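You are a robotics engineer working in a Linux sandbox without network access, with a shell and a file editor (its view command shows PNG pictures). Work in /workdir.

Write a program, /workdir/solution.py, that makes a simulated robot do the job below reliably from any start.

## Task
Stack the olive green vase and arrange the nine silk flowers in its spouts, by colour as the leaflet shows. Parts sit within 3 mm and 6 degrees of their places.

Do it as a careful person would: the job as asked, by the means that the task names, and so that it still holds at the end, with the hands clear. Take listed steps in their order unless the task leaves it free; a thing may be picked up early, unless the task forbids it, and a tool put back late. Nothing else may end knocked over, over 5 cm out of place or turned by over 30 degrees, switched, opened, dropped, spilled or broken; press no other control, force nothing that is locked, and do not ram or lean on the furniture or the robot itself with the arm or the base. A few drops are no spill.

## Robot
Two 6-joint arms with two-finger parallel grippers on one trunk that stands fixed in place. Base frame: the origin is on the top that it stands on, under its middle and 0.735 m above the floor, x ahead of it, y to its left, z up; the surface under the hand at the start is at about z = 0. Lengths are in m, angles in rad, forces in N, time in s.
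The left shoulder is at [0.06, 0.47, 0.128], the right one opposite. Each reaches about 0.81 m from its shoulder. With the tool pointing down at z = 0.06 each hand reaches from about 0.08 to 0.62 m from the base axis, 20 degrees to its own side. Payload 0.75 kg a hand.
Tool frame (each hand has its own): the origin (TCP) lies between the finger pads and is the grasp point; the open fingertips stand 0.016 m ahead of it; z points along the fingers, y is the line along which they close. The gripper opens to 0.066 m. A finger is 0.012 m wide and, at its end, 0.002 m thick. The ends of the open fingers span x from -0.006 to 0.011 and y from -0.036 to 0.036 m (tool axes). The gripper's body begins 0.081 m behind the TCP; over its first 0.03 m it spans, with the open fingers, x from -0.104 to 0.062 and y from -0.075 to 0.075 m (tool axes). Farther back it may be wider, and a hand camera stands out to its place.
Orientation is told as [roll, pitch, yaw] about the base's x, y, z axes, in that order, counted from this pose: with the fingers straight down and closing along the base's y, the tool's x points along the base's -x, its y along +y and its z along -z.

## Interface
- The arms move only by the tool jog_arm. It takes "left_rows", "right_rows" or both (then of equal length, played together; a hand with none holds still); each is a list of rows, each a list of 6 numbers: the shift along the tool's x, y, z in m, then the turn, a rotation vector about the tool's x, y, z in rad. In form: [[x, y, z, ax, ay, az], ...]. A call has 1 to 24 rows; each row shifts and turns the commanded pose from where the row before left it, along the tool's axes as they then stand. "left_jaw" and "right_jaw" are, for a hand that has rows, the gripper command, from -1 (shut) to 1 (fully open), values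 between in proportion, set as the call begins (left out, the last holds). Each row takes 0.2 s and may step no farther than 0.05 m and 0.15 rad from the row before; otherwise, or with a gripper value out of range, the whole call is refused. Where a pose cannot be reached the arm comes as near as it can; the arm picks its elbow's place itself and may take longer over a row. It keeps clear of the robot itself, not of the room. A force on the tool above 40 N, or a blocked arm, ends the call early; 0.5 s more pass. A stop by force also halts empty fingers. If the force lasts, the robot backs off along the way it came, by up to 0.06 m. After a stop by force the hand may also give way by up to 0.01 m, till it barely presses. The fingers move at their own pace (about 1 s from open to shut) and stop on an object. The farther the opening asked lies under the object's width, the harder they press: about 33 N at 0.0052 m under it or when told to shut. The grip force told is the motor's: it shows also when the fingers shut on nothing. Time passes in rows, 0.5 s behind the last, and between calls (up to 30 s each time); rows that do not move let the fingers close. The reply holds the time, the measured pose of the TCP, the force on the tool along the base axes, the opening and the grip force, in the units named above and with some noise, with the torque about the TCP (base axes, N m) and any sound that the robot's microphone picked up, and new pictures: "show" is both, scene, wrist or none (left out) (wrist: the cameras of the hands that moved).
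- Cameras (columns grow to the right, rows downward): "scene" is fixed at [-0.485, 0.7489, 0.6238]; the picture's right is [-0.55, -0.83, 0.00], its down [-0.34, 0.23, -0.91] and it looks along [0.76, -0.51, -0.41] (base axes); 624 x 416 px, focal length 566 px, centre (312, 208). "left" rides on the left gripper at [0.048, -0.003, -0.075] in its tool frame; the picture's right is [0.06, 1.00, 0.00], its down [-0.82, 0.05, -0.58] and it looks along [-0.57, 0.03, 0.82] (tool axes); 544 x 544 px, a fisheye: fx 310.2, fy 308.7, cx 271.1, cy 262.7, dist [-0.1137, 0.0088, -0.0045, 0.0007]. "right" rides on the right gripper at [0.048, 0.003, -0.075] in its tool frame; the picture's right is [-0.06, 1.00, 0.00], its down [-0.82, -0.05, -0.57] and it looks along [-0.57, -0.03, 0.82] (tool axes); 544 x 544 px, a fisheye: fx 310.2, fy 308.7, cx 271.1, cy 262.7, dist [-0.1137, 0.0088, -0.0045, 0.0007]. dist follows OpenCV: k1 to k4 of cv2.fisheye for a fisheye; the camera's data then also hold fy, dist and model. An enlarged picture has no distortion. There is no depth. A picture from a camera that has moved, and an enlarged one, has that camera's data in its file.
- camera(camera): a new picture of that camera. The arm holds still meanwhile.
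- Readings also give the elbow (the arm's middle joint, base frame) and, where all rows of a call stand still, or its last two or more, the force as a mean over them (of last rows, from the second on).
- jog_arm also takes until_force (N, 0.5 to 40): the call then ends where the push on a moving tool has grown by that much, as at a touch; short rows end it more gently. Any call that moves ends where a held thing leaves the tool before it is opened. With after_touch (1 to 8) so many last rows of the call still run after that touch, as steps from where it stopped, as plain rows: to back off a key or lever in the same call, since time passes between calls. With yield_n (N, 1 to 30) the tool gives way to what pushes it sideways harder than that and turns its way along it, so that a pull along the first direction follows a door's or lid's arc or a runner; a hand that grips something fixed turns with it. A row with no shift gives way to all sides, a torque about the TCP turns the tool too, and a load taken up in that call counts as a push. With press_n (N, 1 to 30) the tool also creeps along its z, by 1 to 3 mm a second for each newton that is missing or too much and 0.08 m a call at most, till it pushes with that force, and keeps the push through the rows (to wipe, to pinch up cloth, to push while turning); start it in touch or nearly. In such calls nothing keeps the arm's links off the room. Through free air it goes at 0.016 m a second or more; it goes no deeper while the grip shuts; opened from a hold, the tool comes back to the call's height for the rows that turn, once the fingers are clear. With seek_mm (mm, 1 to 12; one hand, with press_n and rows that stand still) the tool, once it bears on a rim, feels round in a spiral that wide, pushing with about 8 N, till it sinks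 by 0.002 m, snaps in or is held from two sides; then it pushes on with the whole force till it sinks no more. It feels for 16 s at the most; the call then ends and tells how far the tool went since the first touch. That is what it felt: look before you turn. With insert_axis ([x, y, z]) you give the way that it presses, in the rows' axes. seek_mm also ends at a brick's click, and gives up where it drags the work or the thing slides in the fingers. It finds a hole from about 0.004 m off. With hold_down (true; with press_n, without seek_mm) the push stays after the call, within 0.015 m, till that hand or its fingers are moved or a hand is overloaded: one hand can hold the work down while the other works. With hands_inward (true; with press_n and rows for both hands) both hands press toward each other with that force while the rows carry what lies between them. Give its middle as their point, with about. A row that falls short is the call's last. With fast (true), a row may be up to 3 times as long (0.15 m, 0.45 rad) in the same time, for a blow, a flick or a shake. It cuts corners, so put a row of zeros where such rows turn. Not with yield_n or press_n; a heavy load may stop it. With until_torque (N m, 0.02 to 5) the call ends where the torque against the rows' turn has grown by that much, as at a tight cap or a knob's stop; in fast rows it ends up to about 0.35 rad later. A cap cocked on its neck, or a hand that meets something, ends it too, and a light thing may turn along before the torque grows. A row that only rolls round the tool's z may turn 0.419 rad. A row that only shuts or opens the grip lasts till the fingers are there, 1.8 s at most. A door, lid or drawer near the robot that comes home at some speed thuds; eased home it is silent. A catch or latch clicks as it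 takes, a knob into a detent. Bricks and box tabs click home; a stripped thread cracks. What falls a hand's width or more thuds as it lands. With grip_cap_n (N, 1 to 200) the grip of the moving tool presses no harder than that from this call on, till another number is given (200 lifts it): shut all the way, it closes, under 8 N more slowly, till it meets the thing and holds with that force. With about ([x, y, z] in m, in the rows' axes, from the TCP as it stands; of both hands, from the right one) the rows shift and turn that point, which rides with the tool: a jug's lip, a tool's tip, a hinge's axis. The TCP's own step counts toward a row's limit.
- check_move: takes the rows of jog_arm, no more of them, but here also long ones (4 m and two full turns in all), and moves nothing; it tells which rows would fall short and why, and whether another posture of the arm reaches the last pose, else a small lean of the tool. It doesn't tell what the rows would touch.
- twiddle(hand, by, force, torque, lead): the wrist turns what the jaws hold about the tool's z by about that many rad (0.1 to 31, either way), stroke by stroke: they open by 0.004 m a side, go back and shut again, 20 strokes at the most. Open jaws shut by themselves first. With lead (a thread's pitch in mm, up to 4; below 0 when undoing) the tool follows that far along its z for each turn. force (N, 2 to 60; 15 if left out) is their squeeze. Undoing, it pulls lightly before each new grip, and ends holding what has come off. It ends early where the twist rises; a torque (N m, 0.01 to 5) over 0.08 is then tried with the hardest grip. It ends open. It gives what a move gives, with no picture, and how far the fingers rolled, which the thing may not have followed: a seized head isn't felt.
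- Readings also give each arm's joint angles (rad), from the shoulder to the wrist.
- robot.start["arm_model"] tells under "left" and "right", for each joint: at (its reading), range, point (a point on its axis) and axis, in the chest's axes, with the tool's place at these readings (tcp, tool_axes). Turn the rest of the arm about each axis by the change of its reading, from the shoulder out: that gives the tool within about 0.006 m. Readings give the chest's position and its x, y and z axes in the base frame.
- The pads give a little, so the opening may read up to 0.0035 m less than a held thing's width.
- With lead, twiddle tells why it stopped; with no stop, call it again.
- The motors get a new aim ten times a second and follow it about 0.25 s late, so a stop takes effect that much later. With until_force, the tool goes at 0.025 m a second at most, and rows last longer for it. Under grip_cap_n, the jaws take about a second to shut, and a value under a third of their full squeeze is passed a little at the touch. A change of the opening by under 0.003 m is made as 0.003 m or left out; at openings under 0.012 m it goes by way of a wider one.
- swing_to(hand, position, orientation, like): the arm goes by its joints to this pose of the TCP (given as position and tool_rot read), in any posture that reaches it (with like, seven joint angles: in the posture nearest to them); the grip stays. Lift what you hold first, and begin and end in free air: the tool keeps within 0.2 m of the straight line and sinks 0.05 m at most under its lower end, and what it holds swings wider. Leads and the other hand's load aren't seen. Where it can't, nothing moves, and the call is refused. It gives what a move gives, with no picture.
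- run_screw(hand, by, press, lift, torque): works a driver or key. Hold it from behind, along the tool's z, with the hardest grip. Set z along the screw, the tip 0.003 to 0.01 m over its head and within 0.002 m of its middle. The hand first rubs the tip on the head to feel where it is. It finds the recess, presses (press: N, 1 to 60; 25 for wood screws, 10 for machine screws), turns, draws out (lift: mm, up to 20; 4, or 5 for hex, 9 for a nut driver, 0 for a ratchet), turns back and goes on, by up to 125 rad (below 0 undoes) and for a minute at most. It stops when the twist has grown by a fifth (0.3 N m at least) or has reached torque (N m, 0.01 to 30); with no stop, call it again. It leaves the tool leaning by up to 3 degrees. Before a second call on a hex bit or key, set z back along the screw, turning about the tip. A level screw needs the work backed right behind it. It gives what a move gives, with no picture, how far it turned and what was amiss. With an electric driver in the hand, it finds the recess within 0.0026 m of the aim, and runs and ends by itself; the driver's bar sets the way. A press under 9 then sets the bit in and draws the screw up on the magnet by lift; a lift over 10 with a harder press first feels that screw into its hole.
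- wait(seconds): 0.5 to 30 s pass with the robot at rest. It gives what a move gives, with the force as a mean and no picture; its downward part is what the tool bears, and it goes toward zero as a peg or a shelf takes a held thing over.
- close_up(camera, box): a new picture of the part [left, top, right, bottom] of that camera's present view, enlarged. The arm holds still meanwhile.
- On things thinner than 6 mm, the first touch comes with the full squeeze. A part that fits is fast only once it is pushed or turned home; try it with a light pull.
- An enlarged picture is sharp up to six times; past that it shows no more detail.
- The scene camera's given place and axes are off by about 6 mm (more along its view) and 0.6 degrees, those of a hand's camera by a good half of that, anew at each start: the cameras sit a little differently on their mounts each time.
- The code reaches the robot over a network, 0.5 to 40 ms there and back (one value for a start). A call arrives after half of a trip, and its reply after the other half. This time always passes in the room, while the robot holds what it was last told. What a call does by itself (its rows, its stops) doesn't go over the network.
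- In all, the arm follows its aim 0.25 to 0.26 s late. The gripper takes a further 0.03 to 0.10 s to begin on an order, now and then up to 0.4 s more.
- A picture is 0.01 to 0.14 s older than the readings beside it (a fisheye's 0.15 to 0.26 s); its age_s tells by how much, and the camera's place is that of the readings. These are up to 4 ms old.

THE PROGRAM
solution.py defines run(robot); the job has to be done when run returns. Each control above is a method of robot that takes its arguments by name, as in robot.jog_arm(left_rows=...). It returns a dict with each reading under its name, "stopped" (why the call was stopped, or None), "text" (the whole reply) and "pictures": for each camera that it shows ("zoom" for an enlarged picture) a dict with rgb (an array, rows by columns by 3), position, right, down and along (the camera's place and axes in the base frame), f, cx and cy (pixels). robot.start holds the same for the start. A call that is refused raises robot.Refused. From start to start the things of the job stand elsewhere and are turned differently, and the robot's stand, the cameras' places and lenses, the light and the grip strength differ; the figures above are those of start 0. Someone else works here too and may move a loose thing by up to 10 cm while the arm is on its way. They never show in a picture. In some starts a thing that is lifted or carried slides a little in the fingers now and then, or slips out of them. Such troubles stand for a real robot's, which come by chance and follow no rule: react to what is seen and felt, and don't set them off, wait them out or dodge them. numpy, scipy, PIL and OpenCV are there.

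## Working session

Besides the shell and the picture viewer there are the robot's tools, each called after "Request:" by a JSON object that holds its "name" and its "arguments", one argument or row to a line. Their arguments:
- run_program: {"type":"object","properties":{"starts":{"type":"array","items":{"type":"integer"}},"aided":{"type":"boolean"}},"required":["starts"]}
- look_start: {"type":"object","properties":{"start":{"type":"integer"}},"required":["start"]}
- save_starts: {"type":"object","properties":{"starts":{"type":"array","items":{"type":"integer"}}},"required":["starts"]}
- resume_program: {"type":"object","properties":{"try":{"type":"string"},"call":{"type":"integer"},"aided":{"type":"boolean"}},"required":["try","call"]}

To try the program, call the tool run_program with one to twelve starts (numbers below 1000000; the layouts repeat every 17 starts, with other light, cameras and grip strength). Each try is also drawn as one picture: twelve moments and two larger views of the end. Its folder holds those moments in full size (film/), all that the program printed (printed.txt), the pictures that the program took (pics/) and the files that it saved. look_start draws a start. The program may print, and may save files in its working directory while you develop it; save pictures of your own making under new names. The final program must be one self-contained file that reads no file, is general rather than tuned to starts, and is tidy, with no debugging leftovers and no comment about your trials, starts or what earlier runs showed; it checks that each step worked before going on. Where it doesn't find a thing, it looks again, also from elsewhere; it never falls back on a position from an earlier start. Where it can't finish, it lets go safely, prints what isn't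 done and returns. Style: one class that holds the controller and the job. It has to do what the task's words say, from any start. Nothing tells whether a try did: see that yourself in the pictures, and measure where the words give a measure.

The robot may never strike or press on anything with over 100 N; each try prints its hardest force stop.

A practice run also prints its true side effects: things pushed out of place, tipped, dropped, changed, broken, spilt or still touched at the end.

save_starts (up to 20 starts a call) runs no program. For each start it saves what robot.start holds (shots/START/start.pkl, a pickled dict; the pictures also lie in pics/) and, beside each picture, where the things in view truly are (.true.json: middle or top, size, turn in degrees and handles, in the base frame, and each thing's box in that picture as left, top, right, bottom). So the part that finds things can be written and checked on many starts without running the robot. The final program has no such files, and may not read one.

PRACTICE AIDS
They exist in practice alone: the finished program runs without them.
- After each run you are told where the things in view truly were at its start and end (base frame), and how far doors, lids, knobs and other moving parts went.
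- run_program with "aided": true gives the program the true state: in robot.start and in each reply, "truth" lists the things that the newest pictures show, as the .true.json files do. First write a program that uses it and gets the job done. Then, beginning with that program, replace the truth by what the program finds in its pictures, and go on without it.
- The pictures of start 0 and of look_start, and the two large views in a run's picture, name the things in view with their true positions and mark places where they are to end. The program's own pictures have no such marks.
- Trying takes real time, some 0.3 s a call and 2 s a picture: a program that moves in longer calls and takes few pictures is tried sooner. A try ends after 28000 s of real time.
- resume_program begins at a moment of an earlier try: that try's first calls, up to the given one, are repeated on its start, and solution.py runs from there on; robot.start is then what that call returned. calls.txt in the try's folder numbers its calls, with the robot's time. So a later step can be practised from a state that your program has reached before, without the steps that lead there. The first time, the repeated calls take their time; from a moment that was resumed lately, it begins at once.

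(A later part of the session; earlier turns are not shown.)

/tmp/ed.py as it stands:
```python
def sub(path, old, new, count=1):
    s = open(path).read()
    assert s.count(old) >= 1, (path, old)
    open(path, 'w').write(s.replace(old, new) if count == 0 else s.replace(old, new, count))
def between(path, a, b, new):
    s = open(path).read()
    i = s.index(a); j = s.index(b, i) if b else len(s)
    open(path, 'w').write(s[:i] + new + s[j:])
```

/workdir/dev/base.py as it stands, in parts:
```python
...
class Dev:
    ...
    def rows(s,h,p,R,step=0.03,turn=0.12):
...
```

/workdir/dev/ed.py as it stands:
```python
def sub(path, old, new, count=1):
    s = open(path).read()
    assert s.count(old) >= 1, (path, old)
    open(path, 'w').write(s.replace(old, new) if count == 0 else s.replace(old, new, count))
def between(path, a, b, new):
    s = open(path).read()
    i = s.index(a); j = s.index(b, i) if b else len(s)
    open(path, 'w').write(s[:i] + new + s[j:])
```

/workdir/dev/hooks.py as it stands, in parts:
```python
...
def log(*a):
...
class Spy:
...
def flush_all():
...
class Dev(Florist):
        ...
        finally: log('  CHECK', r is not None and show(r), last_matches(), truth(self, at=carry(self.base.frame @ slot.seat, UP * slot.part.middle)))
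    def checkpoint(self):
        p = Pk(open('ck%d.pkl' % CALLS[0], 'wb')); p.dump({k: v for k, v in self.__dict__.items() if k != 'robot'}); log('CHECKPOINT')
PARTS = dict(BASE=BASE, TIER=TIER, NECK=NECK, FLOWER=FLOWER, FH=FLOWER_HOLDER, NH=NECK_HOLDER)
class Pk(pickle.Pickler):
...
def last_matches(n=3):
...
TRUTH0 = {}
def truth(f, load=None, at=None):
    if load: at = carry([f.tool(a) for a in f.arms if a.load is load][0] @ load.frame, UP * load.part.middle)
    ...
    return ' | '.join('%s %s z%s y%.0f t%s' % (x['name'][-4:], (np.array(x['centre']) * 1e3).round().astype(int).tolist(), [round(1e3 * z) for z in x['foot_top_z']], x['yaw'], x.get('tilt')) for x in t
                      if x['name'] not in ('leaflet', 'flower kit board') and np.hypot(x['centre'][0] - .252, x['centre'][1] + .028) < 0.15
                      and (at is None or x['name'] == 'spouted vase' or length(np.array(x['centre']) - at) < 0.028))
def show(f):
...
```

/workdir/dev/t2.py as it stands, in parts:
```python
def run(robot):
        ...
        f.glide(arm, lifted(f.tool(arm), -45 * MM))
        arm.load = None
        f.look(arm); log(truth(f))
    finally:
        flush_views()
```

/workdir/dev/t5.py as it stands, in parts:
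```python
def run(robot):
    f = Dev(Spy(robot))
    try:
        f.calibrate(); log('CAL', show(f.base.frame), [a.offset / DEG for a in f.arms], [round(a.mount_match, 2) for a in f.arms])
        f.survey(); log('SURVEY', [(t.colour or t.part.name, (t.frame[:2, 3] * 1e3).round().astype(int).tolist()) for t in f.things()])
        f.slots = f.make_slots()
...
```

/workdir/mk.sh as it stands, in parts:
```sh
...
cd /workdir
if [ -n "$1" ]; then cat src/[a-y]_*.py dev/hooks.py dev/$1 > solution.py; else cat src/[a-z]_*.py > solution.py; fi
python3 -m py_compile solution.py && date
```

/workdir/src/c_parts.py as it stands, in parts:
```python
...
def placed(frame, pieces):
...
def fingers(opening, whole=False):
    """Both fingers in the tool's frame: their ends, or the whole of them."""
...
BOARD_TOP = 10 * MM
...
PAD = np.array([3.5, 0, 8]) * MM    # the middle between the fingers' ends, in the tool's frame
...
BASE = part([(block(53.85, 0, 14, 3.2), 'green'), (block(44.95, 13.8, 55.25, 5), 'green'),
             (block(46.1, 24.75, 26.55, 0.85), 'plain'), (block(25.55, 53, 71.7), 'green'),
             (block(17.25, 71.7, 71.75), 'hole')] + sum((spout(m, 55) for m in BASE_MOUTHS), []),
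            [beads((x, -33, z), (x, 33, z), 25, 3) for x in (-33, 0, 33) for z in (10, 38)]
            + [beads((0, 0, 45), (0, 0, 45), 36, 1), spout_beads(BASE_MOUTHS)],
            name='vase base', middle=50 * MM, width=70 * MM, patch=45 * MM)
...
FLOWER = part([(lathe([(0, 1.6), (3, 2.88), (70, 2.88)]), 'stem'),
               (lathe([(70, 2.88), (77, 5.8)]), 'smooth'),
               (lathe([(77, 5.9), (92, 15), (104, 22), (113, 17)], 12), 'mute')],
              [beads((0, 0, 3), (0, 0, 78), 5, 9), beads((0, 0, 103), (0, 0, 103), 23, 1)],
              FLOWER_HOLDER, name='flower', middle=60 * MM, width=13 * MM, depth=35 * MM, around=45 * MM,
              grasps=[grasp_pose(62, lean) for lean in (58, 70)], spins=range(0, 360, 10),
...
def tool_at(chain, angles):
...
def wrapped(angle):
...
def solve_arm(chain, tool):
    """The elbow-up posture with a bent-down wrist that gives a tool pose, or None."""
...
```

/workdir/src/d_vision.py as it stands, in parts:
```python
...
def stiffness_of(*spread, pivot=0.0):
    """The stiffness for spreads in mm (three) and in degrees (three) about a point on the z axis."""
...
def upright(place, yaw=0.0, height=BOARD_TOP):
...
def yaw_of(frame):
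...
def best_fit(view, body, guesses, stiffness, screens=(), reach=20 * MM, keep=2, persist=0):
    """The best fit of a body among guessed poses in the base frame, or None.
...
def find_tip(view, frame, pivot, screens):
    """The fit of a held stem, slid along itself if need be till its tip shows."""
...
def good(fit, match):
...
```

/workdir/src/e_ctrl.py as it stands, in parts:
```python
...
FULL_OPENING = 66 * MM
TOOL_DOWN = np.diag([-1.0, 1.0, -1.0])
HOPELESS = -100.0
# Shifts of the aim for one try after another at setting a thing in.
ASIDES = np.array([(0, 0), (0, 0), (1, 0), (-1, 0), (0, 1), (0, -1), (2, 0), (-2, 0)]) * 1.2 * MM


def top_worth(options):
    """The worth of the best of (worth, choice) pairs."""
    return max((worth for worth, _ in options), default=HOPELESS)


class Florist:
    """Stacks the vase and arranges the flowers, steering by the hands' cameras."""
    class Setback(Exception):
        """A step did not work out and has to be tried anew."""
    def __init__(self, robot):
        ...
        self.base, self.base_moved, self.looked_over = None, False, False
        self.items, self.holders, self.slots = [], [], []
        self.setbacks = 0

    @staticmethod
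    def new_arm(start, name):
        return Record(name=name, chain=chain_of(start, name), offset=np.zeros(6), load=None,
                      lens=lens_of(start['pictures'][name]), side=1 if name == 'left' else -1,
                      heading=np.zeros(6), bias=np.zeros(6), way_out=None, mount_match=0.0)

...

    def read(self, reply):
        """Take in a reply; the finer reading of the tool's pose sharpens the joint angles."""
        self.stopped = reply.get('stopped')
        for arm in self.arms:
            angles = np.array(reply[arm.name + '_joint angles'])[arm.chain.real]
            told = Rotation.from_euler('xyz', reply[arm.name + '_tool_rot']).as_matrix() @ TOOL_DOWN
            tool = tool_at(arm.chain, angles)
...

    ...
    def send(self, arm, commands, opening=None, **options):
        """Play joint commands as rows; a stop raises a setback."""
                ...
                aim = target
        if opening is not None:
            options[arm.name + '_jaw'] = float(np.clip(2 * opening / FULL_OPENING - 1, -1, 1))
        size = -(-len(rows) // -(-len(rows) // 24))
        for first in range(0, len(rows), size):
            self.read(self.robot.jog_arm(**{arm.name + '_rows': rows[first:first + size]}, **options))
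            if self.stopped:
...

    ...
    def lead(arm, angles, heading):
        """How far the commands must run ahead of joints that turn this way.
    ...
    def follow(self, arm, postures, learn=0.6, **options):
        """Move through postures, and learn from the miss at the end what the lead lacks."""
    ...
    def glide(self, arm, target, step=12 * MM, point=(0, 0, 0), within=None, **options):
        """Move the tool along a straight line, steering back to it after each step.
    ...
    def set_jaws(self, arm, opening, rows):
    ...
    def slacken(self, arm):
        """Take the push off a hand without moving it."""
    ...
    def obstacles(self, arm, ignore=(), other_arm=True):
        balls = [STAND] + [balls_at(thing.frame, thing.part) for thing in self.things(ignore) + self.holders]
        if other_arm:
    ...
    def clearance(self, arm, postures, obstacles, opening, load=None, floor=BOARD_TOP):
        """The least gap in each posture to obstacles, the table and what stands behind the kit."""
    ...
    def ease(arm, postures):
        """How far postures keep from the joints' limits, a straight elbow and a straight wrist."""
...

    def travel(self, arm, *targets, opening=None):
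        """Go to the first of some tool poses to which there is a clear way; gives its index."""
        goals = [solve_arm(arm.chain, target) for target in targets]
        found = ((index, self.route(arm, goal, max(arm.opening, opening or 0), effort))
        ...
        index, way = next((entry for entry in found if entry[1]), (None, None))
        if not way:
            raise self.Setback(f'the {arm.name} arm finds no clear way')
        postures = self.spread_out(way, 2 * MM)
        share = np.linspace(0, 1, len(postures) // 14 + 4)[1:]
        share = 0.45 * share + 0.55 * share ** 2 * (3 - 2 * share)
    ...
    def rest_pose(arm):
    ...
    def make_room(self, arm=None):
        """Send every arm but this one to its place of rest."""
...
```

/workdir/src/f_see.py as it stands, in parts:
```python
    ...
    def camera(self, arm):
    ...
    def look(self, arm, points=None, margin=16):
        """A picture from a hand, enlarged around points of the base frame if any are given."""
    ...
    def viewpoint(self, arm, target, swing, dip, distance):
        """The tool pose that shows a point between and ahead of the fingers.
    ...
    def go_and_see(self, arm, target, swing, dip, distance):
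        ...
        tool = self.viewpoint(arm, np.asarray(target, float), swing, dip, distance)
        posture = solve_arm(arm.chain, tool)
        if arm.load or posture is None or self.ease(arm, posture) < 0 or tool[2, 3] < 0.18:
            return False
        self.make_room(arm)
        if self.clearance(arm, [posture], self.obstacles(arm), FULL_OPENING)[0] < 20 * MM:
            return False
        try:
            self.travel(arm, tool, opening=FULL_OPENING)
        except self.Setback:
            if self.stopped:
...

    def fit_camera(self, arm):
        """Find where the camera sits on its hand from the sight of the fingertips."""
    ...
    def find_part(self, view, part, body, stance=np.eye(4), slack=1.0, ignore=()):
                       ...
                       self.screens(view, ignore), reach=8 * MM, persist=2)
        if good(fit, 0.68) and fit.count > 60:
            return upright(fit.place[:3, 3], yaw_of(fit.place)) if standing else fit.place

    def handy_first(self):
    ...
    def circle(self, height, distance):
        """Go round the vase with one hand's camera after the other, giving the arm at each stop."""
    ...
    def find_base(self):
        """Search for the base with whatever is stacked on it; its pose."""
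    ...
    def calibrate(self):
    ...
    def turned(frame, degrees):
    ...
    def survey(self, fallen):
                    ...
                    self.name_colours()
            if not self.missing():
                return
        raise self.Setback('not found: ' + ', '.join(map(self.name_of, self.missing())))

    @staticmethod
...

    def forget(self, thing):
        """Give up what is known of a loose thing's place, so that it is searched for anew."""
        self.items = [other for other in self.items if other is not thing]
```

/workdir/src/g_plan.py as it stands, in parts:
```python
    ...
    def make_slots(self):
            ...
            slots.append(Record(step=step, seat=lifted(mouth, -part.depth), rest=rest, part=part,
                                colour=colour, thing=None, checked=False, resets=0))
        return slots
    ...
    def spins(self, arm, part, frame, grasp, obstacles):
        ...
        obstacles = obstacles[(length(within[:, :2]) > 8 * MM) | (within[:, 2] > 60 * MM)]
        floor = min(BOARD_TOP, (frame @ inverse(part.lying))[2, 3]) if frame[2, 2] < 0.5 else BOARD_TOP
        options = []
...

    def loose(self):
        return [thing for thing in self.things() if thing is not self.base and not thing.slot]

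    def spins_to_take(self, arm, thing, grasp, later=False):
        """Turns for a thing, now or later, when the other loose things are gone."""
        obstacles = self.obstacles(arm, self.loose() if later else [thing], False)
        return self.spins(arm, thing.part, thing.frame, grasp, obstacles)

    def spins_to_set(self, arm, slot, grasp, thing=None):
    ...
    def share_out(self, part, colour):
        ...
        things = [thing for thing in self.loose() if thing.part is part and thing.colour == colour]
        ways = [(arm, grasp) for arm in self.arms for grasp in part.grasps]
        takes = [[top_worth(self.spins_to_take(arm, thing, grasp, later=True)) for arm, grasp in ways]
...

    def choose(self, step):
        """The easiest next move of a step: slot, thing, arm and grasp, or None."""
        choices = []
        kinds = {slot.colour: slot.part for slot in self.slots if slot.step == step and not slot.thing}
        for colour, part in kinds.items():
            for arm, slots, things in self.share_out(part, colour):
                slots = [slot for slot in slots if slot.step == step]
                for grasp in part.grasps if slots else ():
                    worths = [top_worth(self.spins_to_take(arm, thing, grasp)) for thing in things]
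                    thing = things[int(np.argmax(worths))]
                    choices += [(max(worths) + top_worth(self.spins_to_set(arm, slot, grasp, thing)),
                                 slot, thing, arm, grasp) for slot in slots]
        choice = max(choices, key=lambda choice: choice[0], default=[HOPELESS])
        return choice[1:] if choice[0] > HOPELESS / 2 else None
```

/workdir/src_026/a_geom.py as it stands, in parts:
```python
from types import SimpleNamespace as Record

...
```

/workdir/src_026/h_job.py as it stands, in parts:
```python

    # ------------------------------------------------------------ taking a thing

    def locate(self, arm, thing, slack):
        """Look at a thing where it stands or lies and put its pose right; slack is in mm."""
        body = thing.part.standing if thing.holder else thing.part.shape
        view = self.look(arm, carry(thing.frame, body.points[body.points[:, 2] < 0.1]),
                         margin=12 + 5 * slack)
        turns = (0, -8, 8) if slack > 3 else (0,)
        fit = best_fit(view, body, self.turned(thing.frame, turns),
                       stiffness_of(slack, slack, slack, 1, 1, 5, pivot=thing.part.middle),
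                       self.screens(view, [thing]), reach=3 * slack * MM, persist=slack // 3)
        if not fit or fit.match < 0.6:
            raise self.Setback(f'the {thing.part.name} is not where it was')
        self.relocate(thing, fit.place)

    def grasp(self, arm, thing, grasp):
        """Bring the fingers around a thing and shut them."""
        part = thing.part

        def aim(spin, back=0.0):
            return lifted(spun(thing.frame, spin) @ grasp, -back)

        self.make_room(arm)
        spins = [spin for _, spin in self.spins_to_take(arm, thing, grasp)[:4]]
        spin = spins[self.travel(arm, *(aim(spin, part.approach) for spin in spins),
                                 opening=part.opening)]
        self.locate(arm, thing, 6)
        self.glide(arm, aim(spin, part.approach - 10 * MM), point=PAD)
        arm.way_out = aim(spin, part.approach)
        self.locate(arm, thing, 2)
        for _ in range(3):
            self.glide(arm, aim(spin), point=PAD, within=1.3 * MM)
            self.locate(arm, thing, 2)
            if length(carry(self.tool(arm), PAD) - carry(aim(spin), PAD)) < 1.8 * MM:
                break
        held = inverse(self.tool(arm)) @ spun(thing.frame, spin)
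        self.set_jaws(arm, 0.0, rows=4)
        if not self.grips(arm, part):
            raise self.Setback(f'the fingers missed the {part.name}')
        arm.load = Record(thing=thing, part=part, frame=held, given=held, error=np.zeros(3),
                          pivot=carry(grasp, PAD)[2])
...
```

```bash
cd /workdir && python3 - <<'E'
exec(open('/workdir/dev/ed.py').read())
p = 'src/g_plan.py'
sub(p, "floor = min(BOARD_TOP, (frame @ inverse(part.lying))[2, 3]) if frame[2, 2] < 0.5 else BOARD_TOP",
       "floor = min(BOARD_TOP, carry(frame, part.shape.points)[:, 2].min())")
between(p, "    def loose", "    def spins_to_take", '''    def loose(self):
        return [thing for thing in self.items if not thing.slot]

    @staticmethod
    def grasps(part, things):
        return part.grasps if all(thing.frame[2, 2] > 0.5 for thing in things) else part.low_grasps

''')
sub(p, "ways = [(arm, grasp) for arm in self.arms for grasp in part.grasps]", "ways = [(arm, grasp) for arm in self.arms for grasp in self.grasps(part, things)]")
between(p, "    def choose", None, '''    def choose(self, step):
        """The easiest next move of a step: slot, thing, arm and grasp."""
        choices = []
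        kinds = {slot.colour: slot.part for slot in self.slots if slot.step == step and not slot.thing}
        for colour, part in kinds.items():
            for arm, slots, things in self.share_out(part, colour):
                slots = [slot for slot in slots if slot.step == step]
                for grasp in self.grasps(part, things) if slots else ():
                    worths = [top_worth(self.spins_to_take(arm, thing, grasp)) for thing in things]
                    thing = things[int(np.argmax(worths))]
                    choices += [(max(worths) + top_worth(self.spins_to_set(arm, slot, grasp, thing)),
                                 slot, thing, arm, grasp) for slot in slots]
        return self.easiest(choices)

    def easiest(self, choices):
        worth, *choice = max(choices, key=lambda choice: choice[0], default=[HOPELESS])
        if worth < HOPELESS / 2:
            raise self.Setback('no hand can get at the next part')
        return choice
''')

p = 'src/e_ctrl.py'
sub(p, "self.items, self.holders, self.slots = [], [], []", "self.items, self.holders, self.lost, self.slots = [], [], [], []")
sub(p, "for thing in self.things(ignore) + self.holders]", "\n                           for thing in self.things(ignore) + self.holders + self.lost]".lstrip('\n').join(['\n', '']))
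sub(p, "way_out=None, mount_match=0.0)", "way_out=None, mount_match=0.0, shut=False)")
sub(p, '''        if opening is not None:
''', '''        if opening is not None:
            arm.shut = not opening
''')
p = 'src/f_see.py'
sub(p, '''            if not self.missing():
                return
''', '''            if not self.missing():
                self.lost = []
                return
''')
between(p, "    def forget", None, '''    def forget(self, thing):
        """Have a loose thing searched for anew; till it is found, the arms avoid its old place."""
        if not thing.slot:
            self.items = [other for other in self.items if other is not thing]
            self.lost.append(thing)
''')

open('src/h_job.py', 'w').write('''
    # ------------------------------------------------------------ taking a thing

    def locate(self, arm, thing, slack):
        """Look at a thing where it stands or lies and put its pose right; slack is in mm."""
        body = thing.part.standing if thing.holder else thing.part.shape
        view = self.look(arm, carry(thing.frame, body.points[body.points[:, 2] < 0.1]),
                         margin=12 + 5 * slack)
        turns = (0, -8, 8) if slack > 3 else (0,)
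        tilt = 1 if thing.frame[2, 2] > 0.99 else 2
        fit = best_fit(view, body, self.turned(thing.frame, turns),
                       stiffness_of(slack, slack, slack, tilt, tilt, 5, pivot=thing.part.middle),
                       self.screens(view, [thing]), reach=3 * slack * MM, persist=slack // 3)
        if not good(fit, 0.6):
            raise self.Setback(f'the {thing.part.name} is not where it was')
        self.relocate(thing, fit.place)

    def grasp(self, arm, thing, grasp):
        """Bring the fingers around a thing and shut them; gives its pose in the tool's frame."""
        part = thing.part

        def aim(spin, back=0.0):
            return lifted(spun(thing.frame, spin) @ grasp, -back)

        self.make_room(arm)
        spins = [spin for _, spin in self.spins_to_take(arm, thing, grasp)[:4]]
        spin = spins[self.travel(arm, *(aim(spin, part.approach) for spin in spins),
                                 opening=part.opening)]
        self.locate(arm, thing, 6)
        self.glide(arm, aim(spin, part.approach - 10 * MM), point=PAD)
        arm.way_out = aim(spin, part.approach)
        self.locate(arm, thing, 2)
        for _ in range(3):
            self.glide(arm, aim(spin), point=PAD, within=1.3 * MM)
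            self.locate(arm, thing, 2)
            if length(carry(self.tool(arm), PAD) - carry(aim(spin), PAD)) < 1.8 * MM:
                break
        held = inverse(self.tool(arm)) @ spun(thing.frame, spin)
        self.set_jaws(arm, 0.0, rows=4)
        if not self.grips(arm, part):
            raise self.Setback(f'the fingers missed the {part.name}')
        return held

    def take(self, slot, thing, arm, grasp):
        """Grasp a thing for a slot and lift it clear."""
        try:
            held = self.grasp(arm, thing, grasp)
        except self.Setback:
            self.forget(thing)
            raise
        pivot = carry(grasp, PAD)[2]
        held[1, 3] -= carry(held, UP * pivot)[1]
        slot.thing = thing.slot = thing.holder = None
        arm.load = Record(thing=thing, part=thing.part, slot=slot, seat=slot.seat, pivot=pivot,
                          origin=self.tool(arm) @ held, frame=held, given=held, error=np.zeros(3),
                          doubtful=thing.frame[2, 2] < 0.99, examined=False, tries=0)
        arm.way_out = shifted(self.tool(arm), self.way_up(thing.frame) * thing.part.lift)
        self.glide(arm, arm.way_out, 8 * MM, within=3 * MM)
        if not arm.load.doubtful:
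            self.check_load(arm)

    @staticmethod
    def grips(arm, part):
        return 0.35 * part.thickness < arm.opening < part.thickness + 8 * MM

    def check_grip(self, arm):
        if not self.grips(arm, arm.load.part):
            raise self.Setback(f'the {arm.load.part.name} has slipped from the fingers')

    def load_points(self, arm):
        points = arm.load.part.shape.points
        return carry(self.tool(arm) @ arm.load.frame, points[points[:, 2] < 0.095])

    def fit_load(self, view, frame, load, screens):
        """The fit of a load that should be close to a pose."""
        if load.part is FLOWER:
            return find_tip(view, frame, load.pivot, screens)
        return best_fit(view, load.part.shape, [frame], stiffness_of(1, 1.5, 1, 1.5, 1, 3, pivot=load.pivot),
                        screens, reach=3 * MM)

    def check_load(self, arm):
        """See that the load sits in the fingers as it did, and put its pose a little right."""
        self.check_grip(arm)
        load, view, tool = arm.load, self.look(arm, self.load_points(arm)), self.tool(arm)
        fit = self.fit_load(view, tool @ load.given, load, self.screens(view, [load.thing]))
        if good(fit, 0.6):
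            load.frame = inverse(tool) @ fit.place
            load.doubtful = length((load.frame - load.given)[[0, 2], 3]) > 2.5 * MM
        else:
            load.doubtful = not load.examined
        if load.doubtful:
            raise self.Setback(f'the {load.part.name} may have shifted in the fingers')

    def show(self, arm):
        """Hold the load up sideways before the other hand's camera; gives that camera's view."""
        other, poses = self.other(arm), []
        for x, y, z in ((0.33, 0.04, 0.33), (0.4, 0.1, 0.3), (0.3, 0.14, 0.33), (0.38, 0.0, 0.37)):
            spot = np.array([x, arm.side * y, z])
            viewer = self.viewpoint(other, spot, 0, 48, 0.22)
            sight = unit(spot - (viewer @ other.mount)[:3, 3])
            ahead = unit((spot - arm.chain.points[1]) * [1, 1, 0]) - 0.5 * UP
            across = np.cross(sight, ahead)
            axes = axes_along(ahead - sight * (ahead @ sight), -across * np.sign(across[2]))
            poses.append((pose(spot - axes @ PAD, axes), viewer))
        poses = [pair for pair in poses if self.at_ease(arm, pair[0]) and self.at_ease(other, pair[1])]
        self.make_room(arm)
        self.travel(other, poses[self.travel(arm, *(tool for tool, _ in poses))][1], opening=FULL_OPENING)
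        self.check_grip(arm)
        points = np.vstack([self.load_points(arm), carry(self.tool(arm), fingers(arm.opening).points)])
        return self.look(other, points, margin=35)

    def examine(self, arm):
        """Measure anew how the load sits in the fingers, first from the side, then with its own camera."""
        load, view = arm.load, self.show(arm)
        screens = self.screens(view)
        fit = best_fit(view, fingers(arm.opening), [self.tool(arm)], stiffness_of(5, 1, 5, 0.3, 1, 0.3),
                       screens + [(load.part.shape, self.tool(arm) @ load.frame)], reach=14 * MM)
        tool = fit.place if good(fit, 0.6) else self.tool(arm)
        screens.append((fingers(arm.opening, whole=True), tool))
        grip = lifted(tool @ load.given, load.pivot)
        guesses = [lifted(grip @ pose(axes=turn([0, swing * DEG, 0])), slide * MM - load.pivot)
                   for swing in range(-48, 49, 6) for slide in (-10, 0, 10)]
        fit = best_fit(view, load.part.shape, guesses, stiffness_of(5, 0.3, 6, 0.3, 5, 3, pivot=load.pivot),
                       screens, reach=8 * MM, keep=5)
        fit = fit and self.fit_load(view, fit.place, load, screens)
        if not good(fit, 0.55):
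            raise self.Setback(f'the {load.part.name} cannot be made out in the fingers')
        load.frame = inverse(tool) @ fit.place
        view = self.look(arm, self.load_points(arm))
        fit = self.fit_load(view, self.tool(arm) @ load.frame, load, self.screens(view, [load.thing]))
        if good(fit, 0.6):
            load.frame = inverse(self.tool(arm)) @ fit.place
        load.given, load.error, load.doubtful, load.examined = load.frame, np.zeros(3), False, True

    def put_back(self, arm):
        """Set the load down where it was taken."""
        load = arm.load
        tool, way = load.origin @ inverse(load.frame), self.way_up(load.origin)
        self.make_room(arm)
        self.travel(arm, shifted(tool, way * load.part.lift))
        arm.way_out = self.tool(arm)
        for height in np.linspace(load.part.lift, 0, 9):
            self.glide(arm, shifted(tool, way * height))
            if (self.tool(arm) - tool)[:3, 3] @ way > height + 7 * MM:
                break
        self.release(arm)

    # ------------------------------------------------------------ setting it in

    def stack(self, without=None):
        """The shape of the vase as far as it is stacked, and the things that make it up."""
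        stacked = [slot for slot in self.slots
                   if slot.thing and slot.thing is not without and slot.part is not FLOWER]
        body = shape(BASE.pieces + sum((placed(slot.seat, slot.part.pieces) for slot in stacked), []))
        return body, [self.base] + [slot.thing for slot in stacked]

    def sight_vase(self, arm, slot, slack, points):
        """Look at a slot and some more points and put the vase's pose right; the view, or None."""
        body, members = self.stack(without=slot.thing)
        mouth = carry(slot.seat, UP * slot.part.depth)
        near = body.points[length(body.points - mouth) < slot.part.around + 6 * slack * MM]
        view = self.look(arm, np.vstack([carry(self.base.frame, near), points]))
        fit = best_fit(view, body, [self.base.frame],
                       stiffness_of(slack, slack, slack, slack / 4, slack / 4, slack / 2, pivot=mouth[2]),
                       self.screens(view, members), reach=3 * slack * MM, persist=slack // 2)
        if good(fit, 0.6):
            self.settle(fit.place)
            return view

    def sight_slot(self, arm, slack):
        """Look at the slot that the load is meant for."""
        if not self.sight_vase(arm, arm.load.slot, slack, self.load_points(arm)):
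            self.base_moved = True
            raise self.Setback('the vase is not where it was')

    def foot(self, arm):
        """Where the load's foot is in the frame of its seat."""
        load = arm.load
        return carry(inverse(self.base.frame @ load.seat) @ self.tool(arm) @ load.frame, load.error)

    def aim_foot(self, arm, point):
        """The tool pose that has the load in line with its seat and its foot at a point."""
        load = arm.load
        return self.base.frame @ load.seat @ pose(point - load.error) @ inverse(load.frame)

    def hover(self, arm, aside):
        """Steer the load's foot to a point just over the mouth of its slot."""
        part = arm.load.part
        for _ in range(4):
            self.glide(arm, self.aim_foot(arm, np.r_[aside, part.depth + 5 * MM]),
                       point=arm.load.frame[:3, 3], within=0.8 * part.play)
            self.sight_slot(arm, 2)
            if length(self.foot(arm)[:2] - aside) < part.play:
                break

    def lower(self, arm, aside):
        """Lower the load along its slot till it is held up, which gives True, or well past its seat.

        In the mouth it pushes on a little longer, and gives way to what guides it.
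        """
        axis, foot = (self.base.frame @ arm.load.seat)[:3, 2], self.foot(arm)
        goal, friction = np.r_[aside, foot[2]], np.inf
        while foot[2] > -9 * MM:
            before, bias = foot, arm.bias.copy()
            entering = foot[2] > arm.load.part.depth - 10 * MM
            goal[2] -= 4.5 * MM if foot[2] > 7 * MM else 3 * MM
            self.glide(arm, self.aim_foot(arm, goal), step=30 * MM, learn=0.3)
            self.check_grip(arm)
            foot, friction = self.foot(arm), min(friction, arm.force @ axis)
            behind, push = foot[2] - goal[2], arm.force @ axis - friction
            if behind > 2.5 * MM:
                arm.bias = bias
                goal[:2] += 0.7 * entering * (foot - goal)[:2]
            strain = max(push / (9 if entering else 5.5), behind / ((10 if entering else 7) * MM))
            if strain > (1 if before[2] - foot[2] < 1.5 * MM else 1.7):
                return True
        return False

    def set_in(self, arm):
        """Bring the load over its slot, thread it in and push it home.

        A picture tells least about the distance along the line of sight; where the foot meets
        the rim instead, the height at which it does so tells that.
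        """
        load, slot, part = arm.load, arm.load.slot, arm.load.part
        above = UP * (part.depth + 28 * MM)
        self.make_room(arm)
        seats = [spun(slot.seat, spin) for _, spin in
                 self.spins_to_set(arm, slot, inverse(load.frame), load.thing)[:4]]
        load.seat = seats[self.travel(arm, *(self.base.frame @ seat @ pose(above) @ inverse(load.frame)
                                             for seat in seats))]
        for aside in ASIDES:
            self.check_load(arm)
            self.sight_slot(arm, 6)
            arm.way_out = self.aim_foot(arm, above)
            self.hover(arm, aside)
            held_up, foot = self.lower(arm, aside), self.foot(arm)
            if held_up and foot[2] < 0.45 * part.depth:
                return self.release(arm)
            self.glide(arm, self.aim_foot(arm, above + foot * [1, 1, 0]))
            if not held_up:
                break
            sight_line = unit(-carry(inverse(load.frame), arm.mount[:3, 3]))
            beyond = np.clip((part.depth - 1.5 * MM - foot[2]) / sight_line[2], -5 * MM, 5 * MM)
            load.error = load.error + beyond * sight_line
        load.doubtful = True
        raise self.Setback(f'the {part.name} does not go in')

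    def deliver(self, arm):
        """Go on with a load; one that keeps giving trouble is put back, to be taken afresh."""
        self.check_grip(arm)
        arm.load.tries += 1
        if arm.load.tries > 4:
            return self.put_back(arm)
        if arm.load.doubtful:
            self.examine(arm)
        self.set_in(arm)

    def release(self, arm):
        """Let go and draw back. At its slot the load is taken to be in it, elsewhere to be lost."""
        load = arm.load
        at_slot = length(self.foot(arm)[:2]) < 15 * MM and self.foot(arm)[2] < load.part.depth + 35 * MM
        self.slacken(arm)
        self.set_jaws(arm, load.part.opening, rows=3)
        if at_slot:
            load.slot.thing, load.slot.checked, load.thing.slot = load.thing, False, load.slot
            self.settle(self.base.frame)
        self.forget(load.thing)
        arm.load, arm.way_out = None, lifted(self.tool(arm), -load.part.approach)
        self.glide(arm, arm.way_out, 16 * MM)

    # ------------------------------------------------------------ checking

    def height_in(self, arm, slot):
        """How far above its seat a thing sits: infinite if it is not there, None if that can't be seen."""
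        part, thing = slot.part, slot.thing
        view = self.sight_vase(arm, slot, 5, carry(thing.frame, part.shape.points))
        fit = view and best_fit(view, part.shape, [lifted(thing.frame, up * MM) for up in (0, 4, 8, 14, 22)],
                                stiffness_of(1, 1, 3, 3, 3, 3, pivot=part.depth / 2),
                                self.screens(view, [thing]), reach=5 * MM, keep=5)
        if not fit or fit.count < 16:
            return None
        if fit.match < 0.45:
            return np.inf
        if fit.match > 0.6 and (part is not FLOWER or fit.found[fit.points[:, 2] > 71 * MM].sum() > 2):
            return (inverse(self.base.frame @ slot.seat) @ fit.place)[2, 3]

    def inspect(self, slots):
        """Make sure that things sit in their slots, looking from elsewhere while in doubt."""
        for slot in slots:
            slot.heights = []
        at_hand = [arm for arm in self.arms if arm.way_out is not None]
        for arm in itertools.chain(at_hand, self.circle(0.14, 0.32)):
            for slot in slots:
                height = None if slot.checked else self.height_in(arm, slot)
                if height is not None:
                    slot.heights.append(height)
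                    slot.checked = height < SEATED
            self.settle(upright(self.base.frame[:2, 3], yaw_of(self.base.frame)))
            if all(slot.checked or len(slot.heights) > 2 for slot in slots):
                break
        for slot in slots:
            if not slot.checked and len(slot.heights) > 1:
                return self.put_right(slot, min(slot.heights))
            slot.checked = True
        self.setbacks = 0

    def put_right(self, slot, height):
        """Take a thing that stands proud out of its slot again; one that is not there is lost."""
        thing = slot.thing
        if height == np.inf:
            slot.thing = thing.slot = None
            self.forget(thing)
            raise self.Setback(f'{self.name_of(slot)} is not in its place')
        self.setbacks += 1
        thing.frame = lifted(thing.frame, height)
        self.take(slot, thing, *self.easiest(
            [(top_worth(self.spins_to_take(arm, thing, grasp)), arm, grasp)
             for arm in self.arms for grasp in slot.part.grasps]))
''')
open('src/i_main.py', 'w').write('''
    # ------------------------------------------------------------ the whole job

    def back_off(self):
        """After a setback, leave close quarters the way the hands came."""
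        for arm in self.arms:
            if arm.load and not self.grips(arm, arm.load.part):
                self.release(arm)
            elif arm.shut and not arm.load:
                self.set_jaws(arm, max(arm.opening + 10 * MM, FLOWER.opening), rows=3)
            if arm.way_out is not None:
                self.glide(arm, arm.way_out)

    def find_base_again(self):
        """Search for the vase; of its four alike turns, take the one nearest to the last."""
        frame = self.find_base()
        turned_by = wrapped(4 * (yaw_of(frame) - yaw_of(self.base.frame))) / 4
        self.settle(upright(frame[:2, 3], yaw_of(self.base.frame) + turned_by))
        self.base_moved = False

    def advance(self):
        """Do the next thing that the job needs; False when there is none."""
        loaded = [arm for arm in self.arms if arm.load]
        unchecked = [slot for slot in self.slots if slot.thing and not slot.checked]
        steps = [slot.step for slot in self.slots if not slot.thing]
        if not self.slots:
            self.calibrate()
            self.slots = self.make_slots()
        elif self.base_moved:
            self.find_base_again()
        elif loaded:
            self.deliver(loaded[0])
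        elif unchecked:
            self.inspect(unchecked)
        elif self.missing():
            self.survey(fallen=self.setbacks > 0)
        elif steps:
            self.take(*self.choose(min(steps)))
        elif not self.looked_over:
            self.looked_over = True
            for slot in self.slots:
                slot.checked = slot.part is not FLOWER
        else:
            return False
        return True

    def attempt(self, action):
        """Run an action; False if it met with a setback."""
        try:
            action()
        except (self.Setback, self.robot.Refused) as trouble:
            print('Setback:', trouble)
            self.setbacks += 1
            return False
        return True

    def work(self):
        while self.setbacks < MOST_SETBACKS and self.advance():
            pass

    def run(self):
        """Do the job, leave the hands empty and clear, and tell what is not done."""
        for _ in range(4 * MOST_SETBACKS):
            if self.attempt(self.work):
                break
            self.attempt(self.back_off) or self.attempt(self.back_off)
        for arm in self.arms:
            if arm.load and not self.attempt(lambda: self.put_back(arm)) and arm.load:
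                self.attempt(lambda: self.release(arm))
        self.attempt(self.make_room) or self.attempt(self.make_room)
        undone = [f'{self.name_of(slot)} (step {slot.step})' for slot in self.slots
                  if not (slot.thing and slot.checked)]
        if undone or not self.slots:
            print('Not done:', ', '.join(undone) or 'everything')
        else:
            print('The vase is stacked and the nine flowers are arranged.')
''')
open('src/z_run.py', 'w').write('''

def run(robot):
    Florist(robot).run()
''')
sub('src/a_geom.py', "from types import", "import itertools\nfrom types import")
p = 'src/e_ctrl.py'
between(p, "# Shifts of the aim", "\n\ndef top_worth", '''# Shifts of the aim for one try after another at setting a thing in.
ASIDES = np.array([(0, 0), (0, 0), (1, 0), (-1, 0)]) * 1.2 * MM
# How far above its seat a thing may be seen and still count as home.
SEATED = 2.2 * MM
# After so many setbacks without a part getting to its place, the job is given up.
MOST_SETBACKS = 12
''')
sub(p, '''    @staticmethod
    def spread_out''', '''    def at_ease(self, arm, tool):
        posture = solve_arm(arm.chain, tool)
        return posture is not None and self.ease(arm, posture) > 0

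    @staticmethod
    def spread_out''')
p = 'src/f_see.py'
sub(p, '''        posture = solve_arm(arm.chain, tool)
        if arm.load or posture is None or self.ease(arm, posture) < 0 or tool[2, 3] < 0.18:
''', '''        if arm.load or tool[2, 3] < 0.18 or not self.at_ease(arm, tool):
''')
sub(p, "self.clearance(arm, [posture], self.obstacles(arm), FULL_OPENING)[0]", "self.clearance(arm, [solve_arm(arm.chain, tool)], self.obstacles(arm), FULL_OPENING)[0]")
sub('src/g_plan.py', "checked=False, resets=0))", "checked=False))")
E
grep -n -B1 -A3 "self.holders + self.lost" src/e_ctrl.py
```

```text
173-        balls = [STAND] + [balls_at(thing.frame, thing.part) 
174:                           for thing in self.things(ignore) + self.holders + self.lost]
175-        if other_arm:
176-            other = self.other(arm)
177-            centres, radii = self.arm_beads(other, [self.posture(other)], other.opening, other.load)
```

```bash
cd /workdir && python3 - <<'E'
exec(open('/workdir/dev/ed.py').read())
sub('src/e_ctrl.py', "thing.part) \n", "thing.part)\n")
p = 'src/i_main.py'
sub(p, "self.survey(fallen=self.setbacks > 0)", "self.survey(fallen=bool(self.lost) or self.setbacks > 1)")
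sub(p, "            self.looked_over = True\n", "            self.make_room()\n            self.looked_over = True\n")
p = 'src/h_job.py'
sub(p, '''        arm.load, arm.way_out = None, lifted(self.tool(arm), -load.part.approach)
        self.glide(arm, arm.way_out, 16 * MM)
''', '''        arm.load = None
        if arm.way_out is not None:
            arm.way_out = lifted(self.tool(arm), -load.part.approach)
            self.glide(arm, arm.way_out, 16 * MM)
''')
E
cat > dev/t6.py <<'E'
def run(robot):
    f = Dev(Spy(robot)); arm = f.arms[0]
    def centre(tag):
        # hysteresis centre of the joints relative to the commands that I believe in
        q0 = arm.command.copy(); out = []
        for s in (1, -1):
            f.send(arm, [q0 - s * 0.06, q0, q0]); out.append(arm.angles - q0)
        log(tag, 'centre mrad', (out[0] + out[1]) / 2 * 1e3, 'half', (out[0] - out[1]) / 2 * 1e3)
    home = f.rest_pose(arm)
    try:
        f.travel(arm, home); centre('plain')
        for force, shift in ((0.5, [0.1, 0, 0]), (0.5, [0, 0, 0.08]), (1, [0, -0.1, 0])):
            try:
                f.follow(arm, np.linspace(f.posture(arm), solve_arm(arm.chain, shifted(home, np.array(shift))), 8)[1:], until_force=force)
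            except f.Setback as e: log(e, f.robot.last['text'])
            centre('after stop')
            f.travel(arm, home); centre('at home')
            L = f.robot.last; before = arm.angles.copy()
            tool = tool_at(arm.chain, arm.command)
            try:
                r = f.robot.swing_to(hand='left', position=tool[:3, 3].tolist(), orientation=Rotation.from_matrix(tool[:3, :3] @ TOOL_DOWN).as_euler('xyz').tolist(), like=L['left_joint angles'])
                f.read(r); log('swung', (arm.angles - before) * 1e3, r['time'] - L['time'], r['text'][:200])
            except robot.Refused as e: log('refused', e)
            centre('after swing')
    except Exception:
        import traceback; log(traceback.format_exc())
E
./mk.sh t6.py
```

```text
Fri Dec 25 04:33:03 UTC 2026
```

Request:
{"name": "run_program", "arguments": {
  "starts": [3],
  "aided": true
}}

```text
start 3: the program ran to its end; ended at 46 s after 30 calls; force stops 0; side effects: none; picture: runs/027_start3/film.png
truly, at the start (base frame, m): vase tier middle [0.186, 0.137, 0.057], turned -78.0 degrees; vase neck middle [0.254, -0.206, 0.047], turned -78.0 degrees; silk marigold middle [0.344, 0.309, 0.067], turned -78.0 degrees; silk marigold middle [0.362, -0.229, 0.067], turned -78.0 degrees; silk marigold middle [0.292, -0.336, 0.067], turned -78.0 degrees; silk marigold middle [0.281, 0.198, 0.067], turned -78.0 degrees; silk daisy middle [0.458, -0.301, 0.067], turned -78.0 degrees; silk daisy middle [0.158, 0.269, 0.067], turned -78.0 degrees; silk daisy middle [0.251, 0.289, 0.067], turned -78.0 degrees; silk daisy middle [0.458, -0.205, 0.067], turned -78.0 degrees; silk marigold middle [0.373, 0.218, 0.067], turned -78.0 degrees; spouted vase middle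 [0.252, -0.028, 0.059], turned -78.0 degrees; flower kit board middle [0.335, -0.01, 0.02], turned -78.0 degrees; leaflet middle [0.566, 0.431, 0.133], turned -84.0 degrees
truly, at the end (base frame, m): vase tier middle [0.186, 0.137, 0.057], turned -78.0 degrees; vase neck middle [0.254, -0.206, 0.047], turned -78.0 degrees; silk marigold middle [0.344, 0.309, 0.067], turned -78.0 degrees; silk marigold middle [0.362, -0.229, 0.067], turned -78.0 degrees; silk marigold middle [0.292, -0.336, 0.067], turned -78.0 degrees; silk marigold middle [0.281, 0.198, 0.067], turned -78.0 degrees; silk daisy middle [0.458, -0.301, 0.067], turned -78.0 degrees; silk daisy middle [0.158, 0.269, 0.067], turned -78.0 degrees; silk daisy middle [0.251, 0.289, 0.067], turned -78.0 degrees; silk daisy middle [0.458, -0.205, 0.067], turned -78.0 degrees; silk marigold middle [0.373, 0.218, 0.067], turned -78.0 degrees; spouted vase middle [0.252, -0.028, 0.059], turned -78.0 degrees; flower kit board middle [0.335, -0.01, 0.02], turned -78.0 degrees; leaflet middle [0.566, 0.431, 0.133], turned -84.0 degrees
```

```bash
cd /workdir && cut -c1-260 runs/027_start3/log.txt | grep -v "^left_\|^right_\|^chest"
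```

```text
   3    4s plain centre mrad [-5.1 -8.4  6.1  2.1 -1.9 -2. ] half [ -4.1 -13.   -6.4  -2.5  -3.2  -7.9]
   4    4s STOPPED jog_arm stopped in row 2 (left hand): the force on the tool changed by as much as was asked; the commanded pose now lies on the row's line, as far along as the tool got
   4    4s the left arm was stopped: stopped in row 2 (left hand): the force on the tool changed by as much as was asked; the commanded pose now lies on the row's line, as far along as the tool got time: 8.9
left joints allow a turn about the tool's z of: [2.967, -2.967]
stopped in row 2 (left hand): the force on the tool changed by as much as was asked; the commanded pose now lies on the row's line, as far along as the tool got
   6    5s after stop centre mrad [14.4  2.2  0.  -3.5  2.  13.8] half [ -9.9 -11.2  -9.2   1.3  -1.8 -10.9]
   9    8s at home centre mrad [ 6.1 -2.5  3.1 -5.4  3.5  5.2] half [ -5.5 -13.    0.5   1.2 -11.8  -6.5]
  10    8s swung [-7.8 -0.1  0.4  3.3 -9.1 -6.1] 0.6999999999999993 time: 17.4

  12   10s after swing centre mrad [-5.7  7.5  5.8  3.3  0.  -5.9] half [ -2.1 -10.6 -11.2  -1.9  -2.2  -3.8]
  13   10s STOPPED jog_arm stopped in row 1 (left hand): the force on the tool changed by as much as was asked; the commanded pose now lies on the row's line, as far along as the tool got
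  13   10s the left arm was stopped: stopped in row 1 (left hand): the force on the tool changed by as much as was asked; the commanded pose now lies on the row's line, as far along as the tool got time: 21.5
left joints allow a turn about the tool's z of: [2.967, -2.967]
stopped in row 1 (left hand): the force on the tool changed by as much as was asked; the commanded pose now lies on the row's line, as far along as the tool got
  15   12s after stop centre mrad [-3.1  5.9 -3.6  4.2  4.1 -8.7] half [ -0.5  -8.1 -14.5  -4.    1.1  -4.7]
  18   14s at home centre mrad [-0.6  8.  -4.5 -1.1  1.3 -3.6] half [  2.2 -12.4  -5.4  -4.   -8.1   2.7]
  19   14s swung [-3.9 -3.2 -1.2  2.5 -4.4 -1.9] 0.8000000000000007 time: 30.1
  21   16s after swing centre mrad [16.6  8.5  7.4 -6.3  0.4 18. ] half [ -1.1 -14.6  -3.   -2.8  -8.4  -1.8]
  22   16s STOPPED jog_arm stopped in row 1 (left hand): the force on the tool changed by as much as was asked; the commanded pose now lies on the row's line, as far along as the tool got
  22   16s the left arm was stopped: stopped in row 1 (left hand): the force on the tool changed by as much as was asked; the commanded pose now lies on the row's line, as far along as the tool got time: 34.0
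left joints allow a turn about the tool's z of: [2.967, -2.967]
stopped in row 1 (left hand): the force on the tool changed by as much as was asked; the commanded pose now lies on the row's line, as far along as the tool got
  24   18s after stop centre mrad [-12.5  -2.   -2.6   3.4   6.2 -16.1] half [ -7.6 -12.2  -7.4  -0.4  -1.7  -7.4]
  27   20s at home centre mrad [-6.6  2.7 -4.3  2.2  4.8 -6.6] half [ -4.2 -14.8  -6.5  -0.2  -3.9  -5.7]
  28   20s swung [-2.5 -3.3 -0.6  0.  -5.2 -3.5] 0.7999999999999972 time: 42.5
l
  30   22s after swing centre mrad [ 9.4  2.7 13.1 -6.  -1.9  9.6] half [ -8.1 -15.1  -6.5   1.7  -0.9 -10.9]
```

```bash
cd /workdir && python3 - <<'E'
exec(open('/workdir/dev/ed.py').read())
p = 'src/e_ctrl.py'
sub(p, '''        self.stopped = reply.get('stopped')
        for arm in self.arms:
            angles = np.array(reply[arm.name + '_joint angles'])[arm.chain.real]
''', '''        for arm in self.arms:
            arm.readings = list(reply[arm.name + '_joint angles'])
            angles = np.array(arm.readings)[arm.chain.real]
''')
between(p, "            self.read(self.robot.jog_arm", "    @staticmethod\n    def lead", '''            reply = self.robot.jog_arm(**{arm.name + '_rows': rows[first:first + size]}, **options)
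            self.read(reply)
            if reply['stopped']:
                self.hold_still(arm)
                raise self.Setback(f"the {arm.name} arm {reply['stopped']}")
        arm.command, arm.aim = np.array(commands[-1]), aim

    def hold_still(self, arm):
        """Command the pose that an arm has, since after a stop its command is not known."""
        arm.heading, arm.bias = np.zeros(6), np.zeros(6)
        arm.command = arm.angles + self.lead(arm, arm.angles, arm.heading)
        arm.aim = tool_at(arm.chain, arm.command)
        orientation = Rotation.from_matrix(arm.aim[:3, :3] @ TOOL_DOWN).as_euler('xyz')
        self.read(self.robot.swing_to(hand=arm.name, position=arm.aim[:3, 3].tolist(),
                                      orientation=orientation.tolist(), like=arm.readings))

''')
sub(p, '''    def travel(self, arm, *targets, opening=None):
        """Go to the first of some tool poses to which there is a clear way; gives its index."""
''', '''    def travel(self, arm, *targets, opening=None, needed=True):
        """Go to the first of some tool poses to which there is a clear way; gives its index or None."""
''')
sub(p, '''        if not way:
            raise''', '''        if not way:
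            if not needed:
                return None
            raise''')
p = 'src/f_see.py'
between(p, "        try:\n            self.travel(arm, tool, opening=FULL", "    def fit_camera", '''        return self.travel(arm, tool, opening=FULL_OPENING, needed=False) is not None

''')
sub(p, '''        if good(fit, 0.68) and fit.count > 60:
            return upright(fit.place[:3, 3], yaw_of(fit.place)) if standing else fit.place
''', '''        if not good(fit, 0.68) or fit.count < 60:
            return None
        if standing:
            return upright(fit.place[:3, 3], yaw_of(fit.place))
        return fit.place if abs(carry(fit.place, UP * part.middle)[2] - height) < 22 * MM else None
''')
p = 'src/h_job.py'
sub(p, '''            if not slot.checked and len(slot.heights) > 1:
''', '''            if not slot.checked and len(slot.heights) > 1 and slot.redone < 3:
''')
sub(p, '''        thing = slot.thing
        if height == np.inf:''', '''        thing = slot.thing
        slot.redone += 1
        if height == np.inf:''')
sub(p, "        self.setbacks += 1\n        thing.frame = lifted", "        thing.frame = lifted")
sub('src/g_plan.py', "checked=False))", "checked=False, redone=0))")

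# ---- dev hooks
p = 'dev/hooks.py'
between(p, "    def sight_vase(self", "    def checkpoint", '''    def sight_slot(self, arm, *a):
        try: return super().sight_slot(arm, *a)
        finally: log('  SIGHT', show(inverse(self.base.frame @ arm.load.seat) @ self.tool(arm) @ arm.load.frame), last_matches(), truth(self, arm.load))
    def lower(self, arm, *a):
        r = super().lower(arm, *a); log('  LOWERED', r, self.foot(arm) * 1e3, 'err', arm.load.error * 1e3, 'F', self.robot.last[arm.name + '_wrist_force']); return r
    def locate(self, arm, thing, *a):
        try: super().locate(arm, thing, *a)
        finally: log('  LOCATE', show(thing.frame), last_matches(), truth(self, at=carry(thing.frame, UP * thing.part.middle), far=True) if thing.frame[2, 2] < 0.99 else '')
    def check_load(self, arm):
        L = arm.load; g = L.given
        try: super().check_load(arm)
        finally: log('  MOVED' if L.doubtful else '  LOAD', held_text(L, g), '->', held_text(L, L.frame), last_matches(), 'o%.1f' % (arm.opening * 1e3))
    def examine(self, arm):
        L = arm.load; g = L.frame
        try: super().examine(arm)
        finally: log('  EXAMINED', held_text(L, g), '->', held_text(L, L.frame), last_matches())
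    def show(self, arm):
        v = super().show(arm); log('  SHOWN', truth(self, arm.load, far=True), show(self.tool(arm) @ arm.load.frame)); return v
    def take(self, slot, thing, arm, grasp):
        self.checkpoint()
        log('CHOSE', slot.step, arm.name, slot.colour, 'slot', slot.seat[:3, 3] * 1e3, 'thing', thing.frame[:3, 3] * 1e3)
        super().take(slot, thing, arm, grasp)
    def height_in(self, arm, slot):
        r = super().height_in(arm, slot)
        log('  CHECK', slot.step, arm.name, r if r is None else '%.1f' % (r * 1e3), last_matches(), truth(self, at=carry(self.base.frame @ slot.seat, UP * slot.part.middle))); return r
    def calibrate(self):
        super().calibrate(); log('CAL', show(self.base.frame), [a.offset / DEG for a in self.arms], [round(float(a.mount_match), 2) for a in self.arms])
    def survey(self, fallen):
        try: super().survey(fallen)
        finally: log('SURVEY', fallen, ' '.join('%s%s' % ((t.colour or t.part.name[5:])[:2], (t.frame[:2, 3] * 1e3).round().astype(int).tolist()) for t in self.loose()))
    def find_part(self, view, part, *a, **k):
        r = super().find_part(view, part, *a, **k)
        if self.setbacks: log('  FIND', part.name, r is not None and show(r), last_matches())
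        return r
    def attempt(self, action):
        def logged():
            try: action()
            except (self.Setback, self.robot.Refused) as e:
                log('SETBACK', e, '| sound' if 'sound' in self.robot.last.get('text', '') else ''); self.checkpoint()
                if STOP_AT_SETBACK: raise KeyboardInterrupt
                raise
        return super().attempt(logged)
''')
sub(p, "PARTS = dict(", '''STOP_AT_SETBACK = False
def held_text(L, F): return 'pad %s lean %.1f side %.1f' % ((carry(F, UP * L.pivot) - PAD) * 1e3, np.arccos(-F[2, 2]) / DEG, F[1, 2] / DEG)
def go(f):
    try:
        f.run(); log('END', f.setbacks, [s.step for s in f.slots if not (s.thing and s.checked)])
    except KeyboardInterrupt: log('HALT')
    except Exception:
        import traceback; log(traceback.format_exc()); print('CRASH')
    finally: flush_all()
PARTS = dict(''')
sub(p, "def truth(f, load=None, at=None):", "def truth(f, load=None, at=None, far=False):")
sub(p, "and np.hypot(x['centre'][0] - .252, x['centre'][1] + .028) < 0.15", "and (far or np.hypot(x['centre'][0] - .252, x['centre'][1] + .028) < 0.15)")
sub(p, "x['name'] == 'spouted vase' or length", "length")
sub(p, "log('CHECKPOINT')", "None")
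open('dev/t5.py', 'w').write("def run(robot):\n    go(Dev(Spy(robot)))\n")
E
cat > dev/t7.py <<'E'
# fault injection: forced examinations, drops
class Faulty(Dev):
    dropped = set()
    def set_in(self, arm):
        L = arm.load
        if L.slot.step not in self.dropped and L.slot.step in (3, 4):
            self.dropped.add(L.slot.step)
            self.travel(arm, shifted(self.tool(arm), np.array([0.0, 0, 0.04]) + (np.array([0.07, 0.07, 0]) if L.slot.step == 3 else np.array([0.07, -0.2, 0.05]))))
            self.set_jaws(arm, 0.03, 3); self.set_jaws(arm, 0, 4); log('DROPPED')
            self.check_grip(arm)
        if not L.examined: self.examine(arm)
        super().set_in(arm)
    def take(self, slot, *a):
        if slot.step == 5: raise KeyboardInterrupt
        super().take(slot, *a)
def run(robot):
    go(Faulty(Spy(robot)))
E
./mk.sh t7.py; python3 -m pyflakes solution.py 2>/dev/null | head
```

```text
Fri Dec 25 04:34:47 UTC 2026
```

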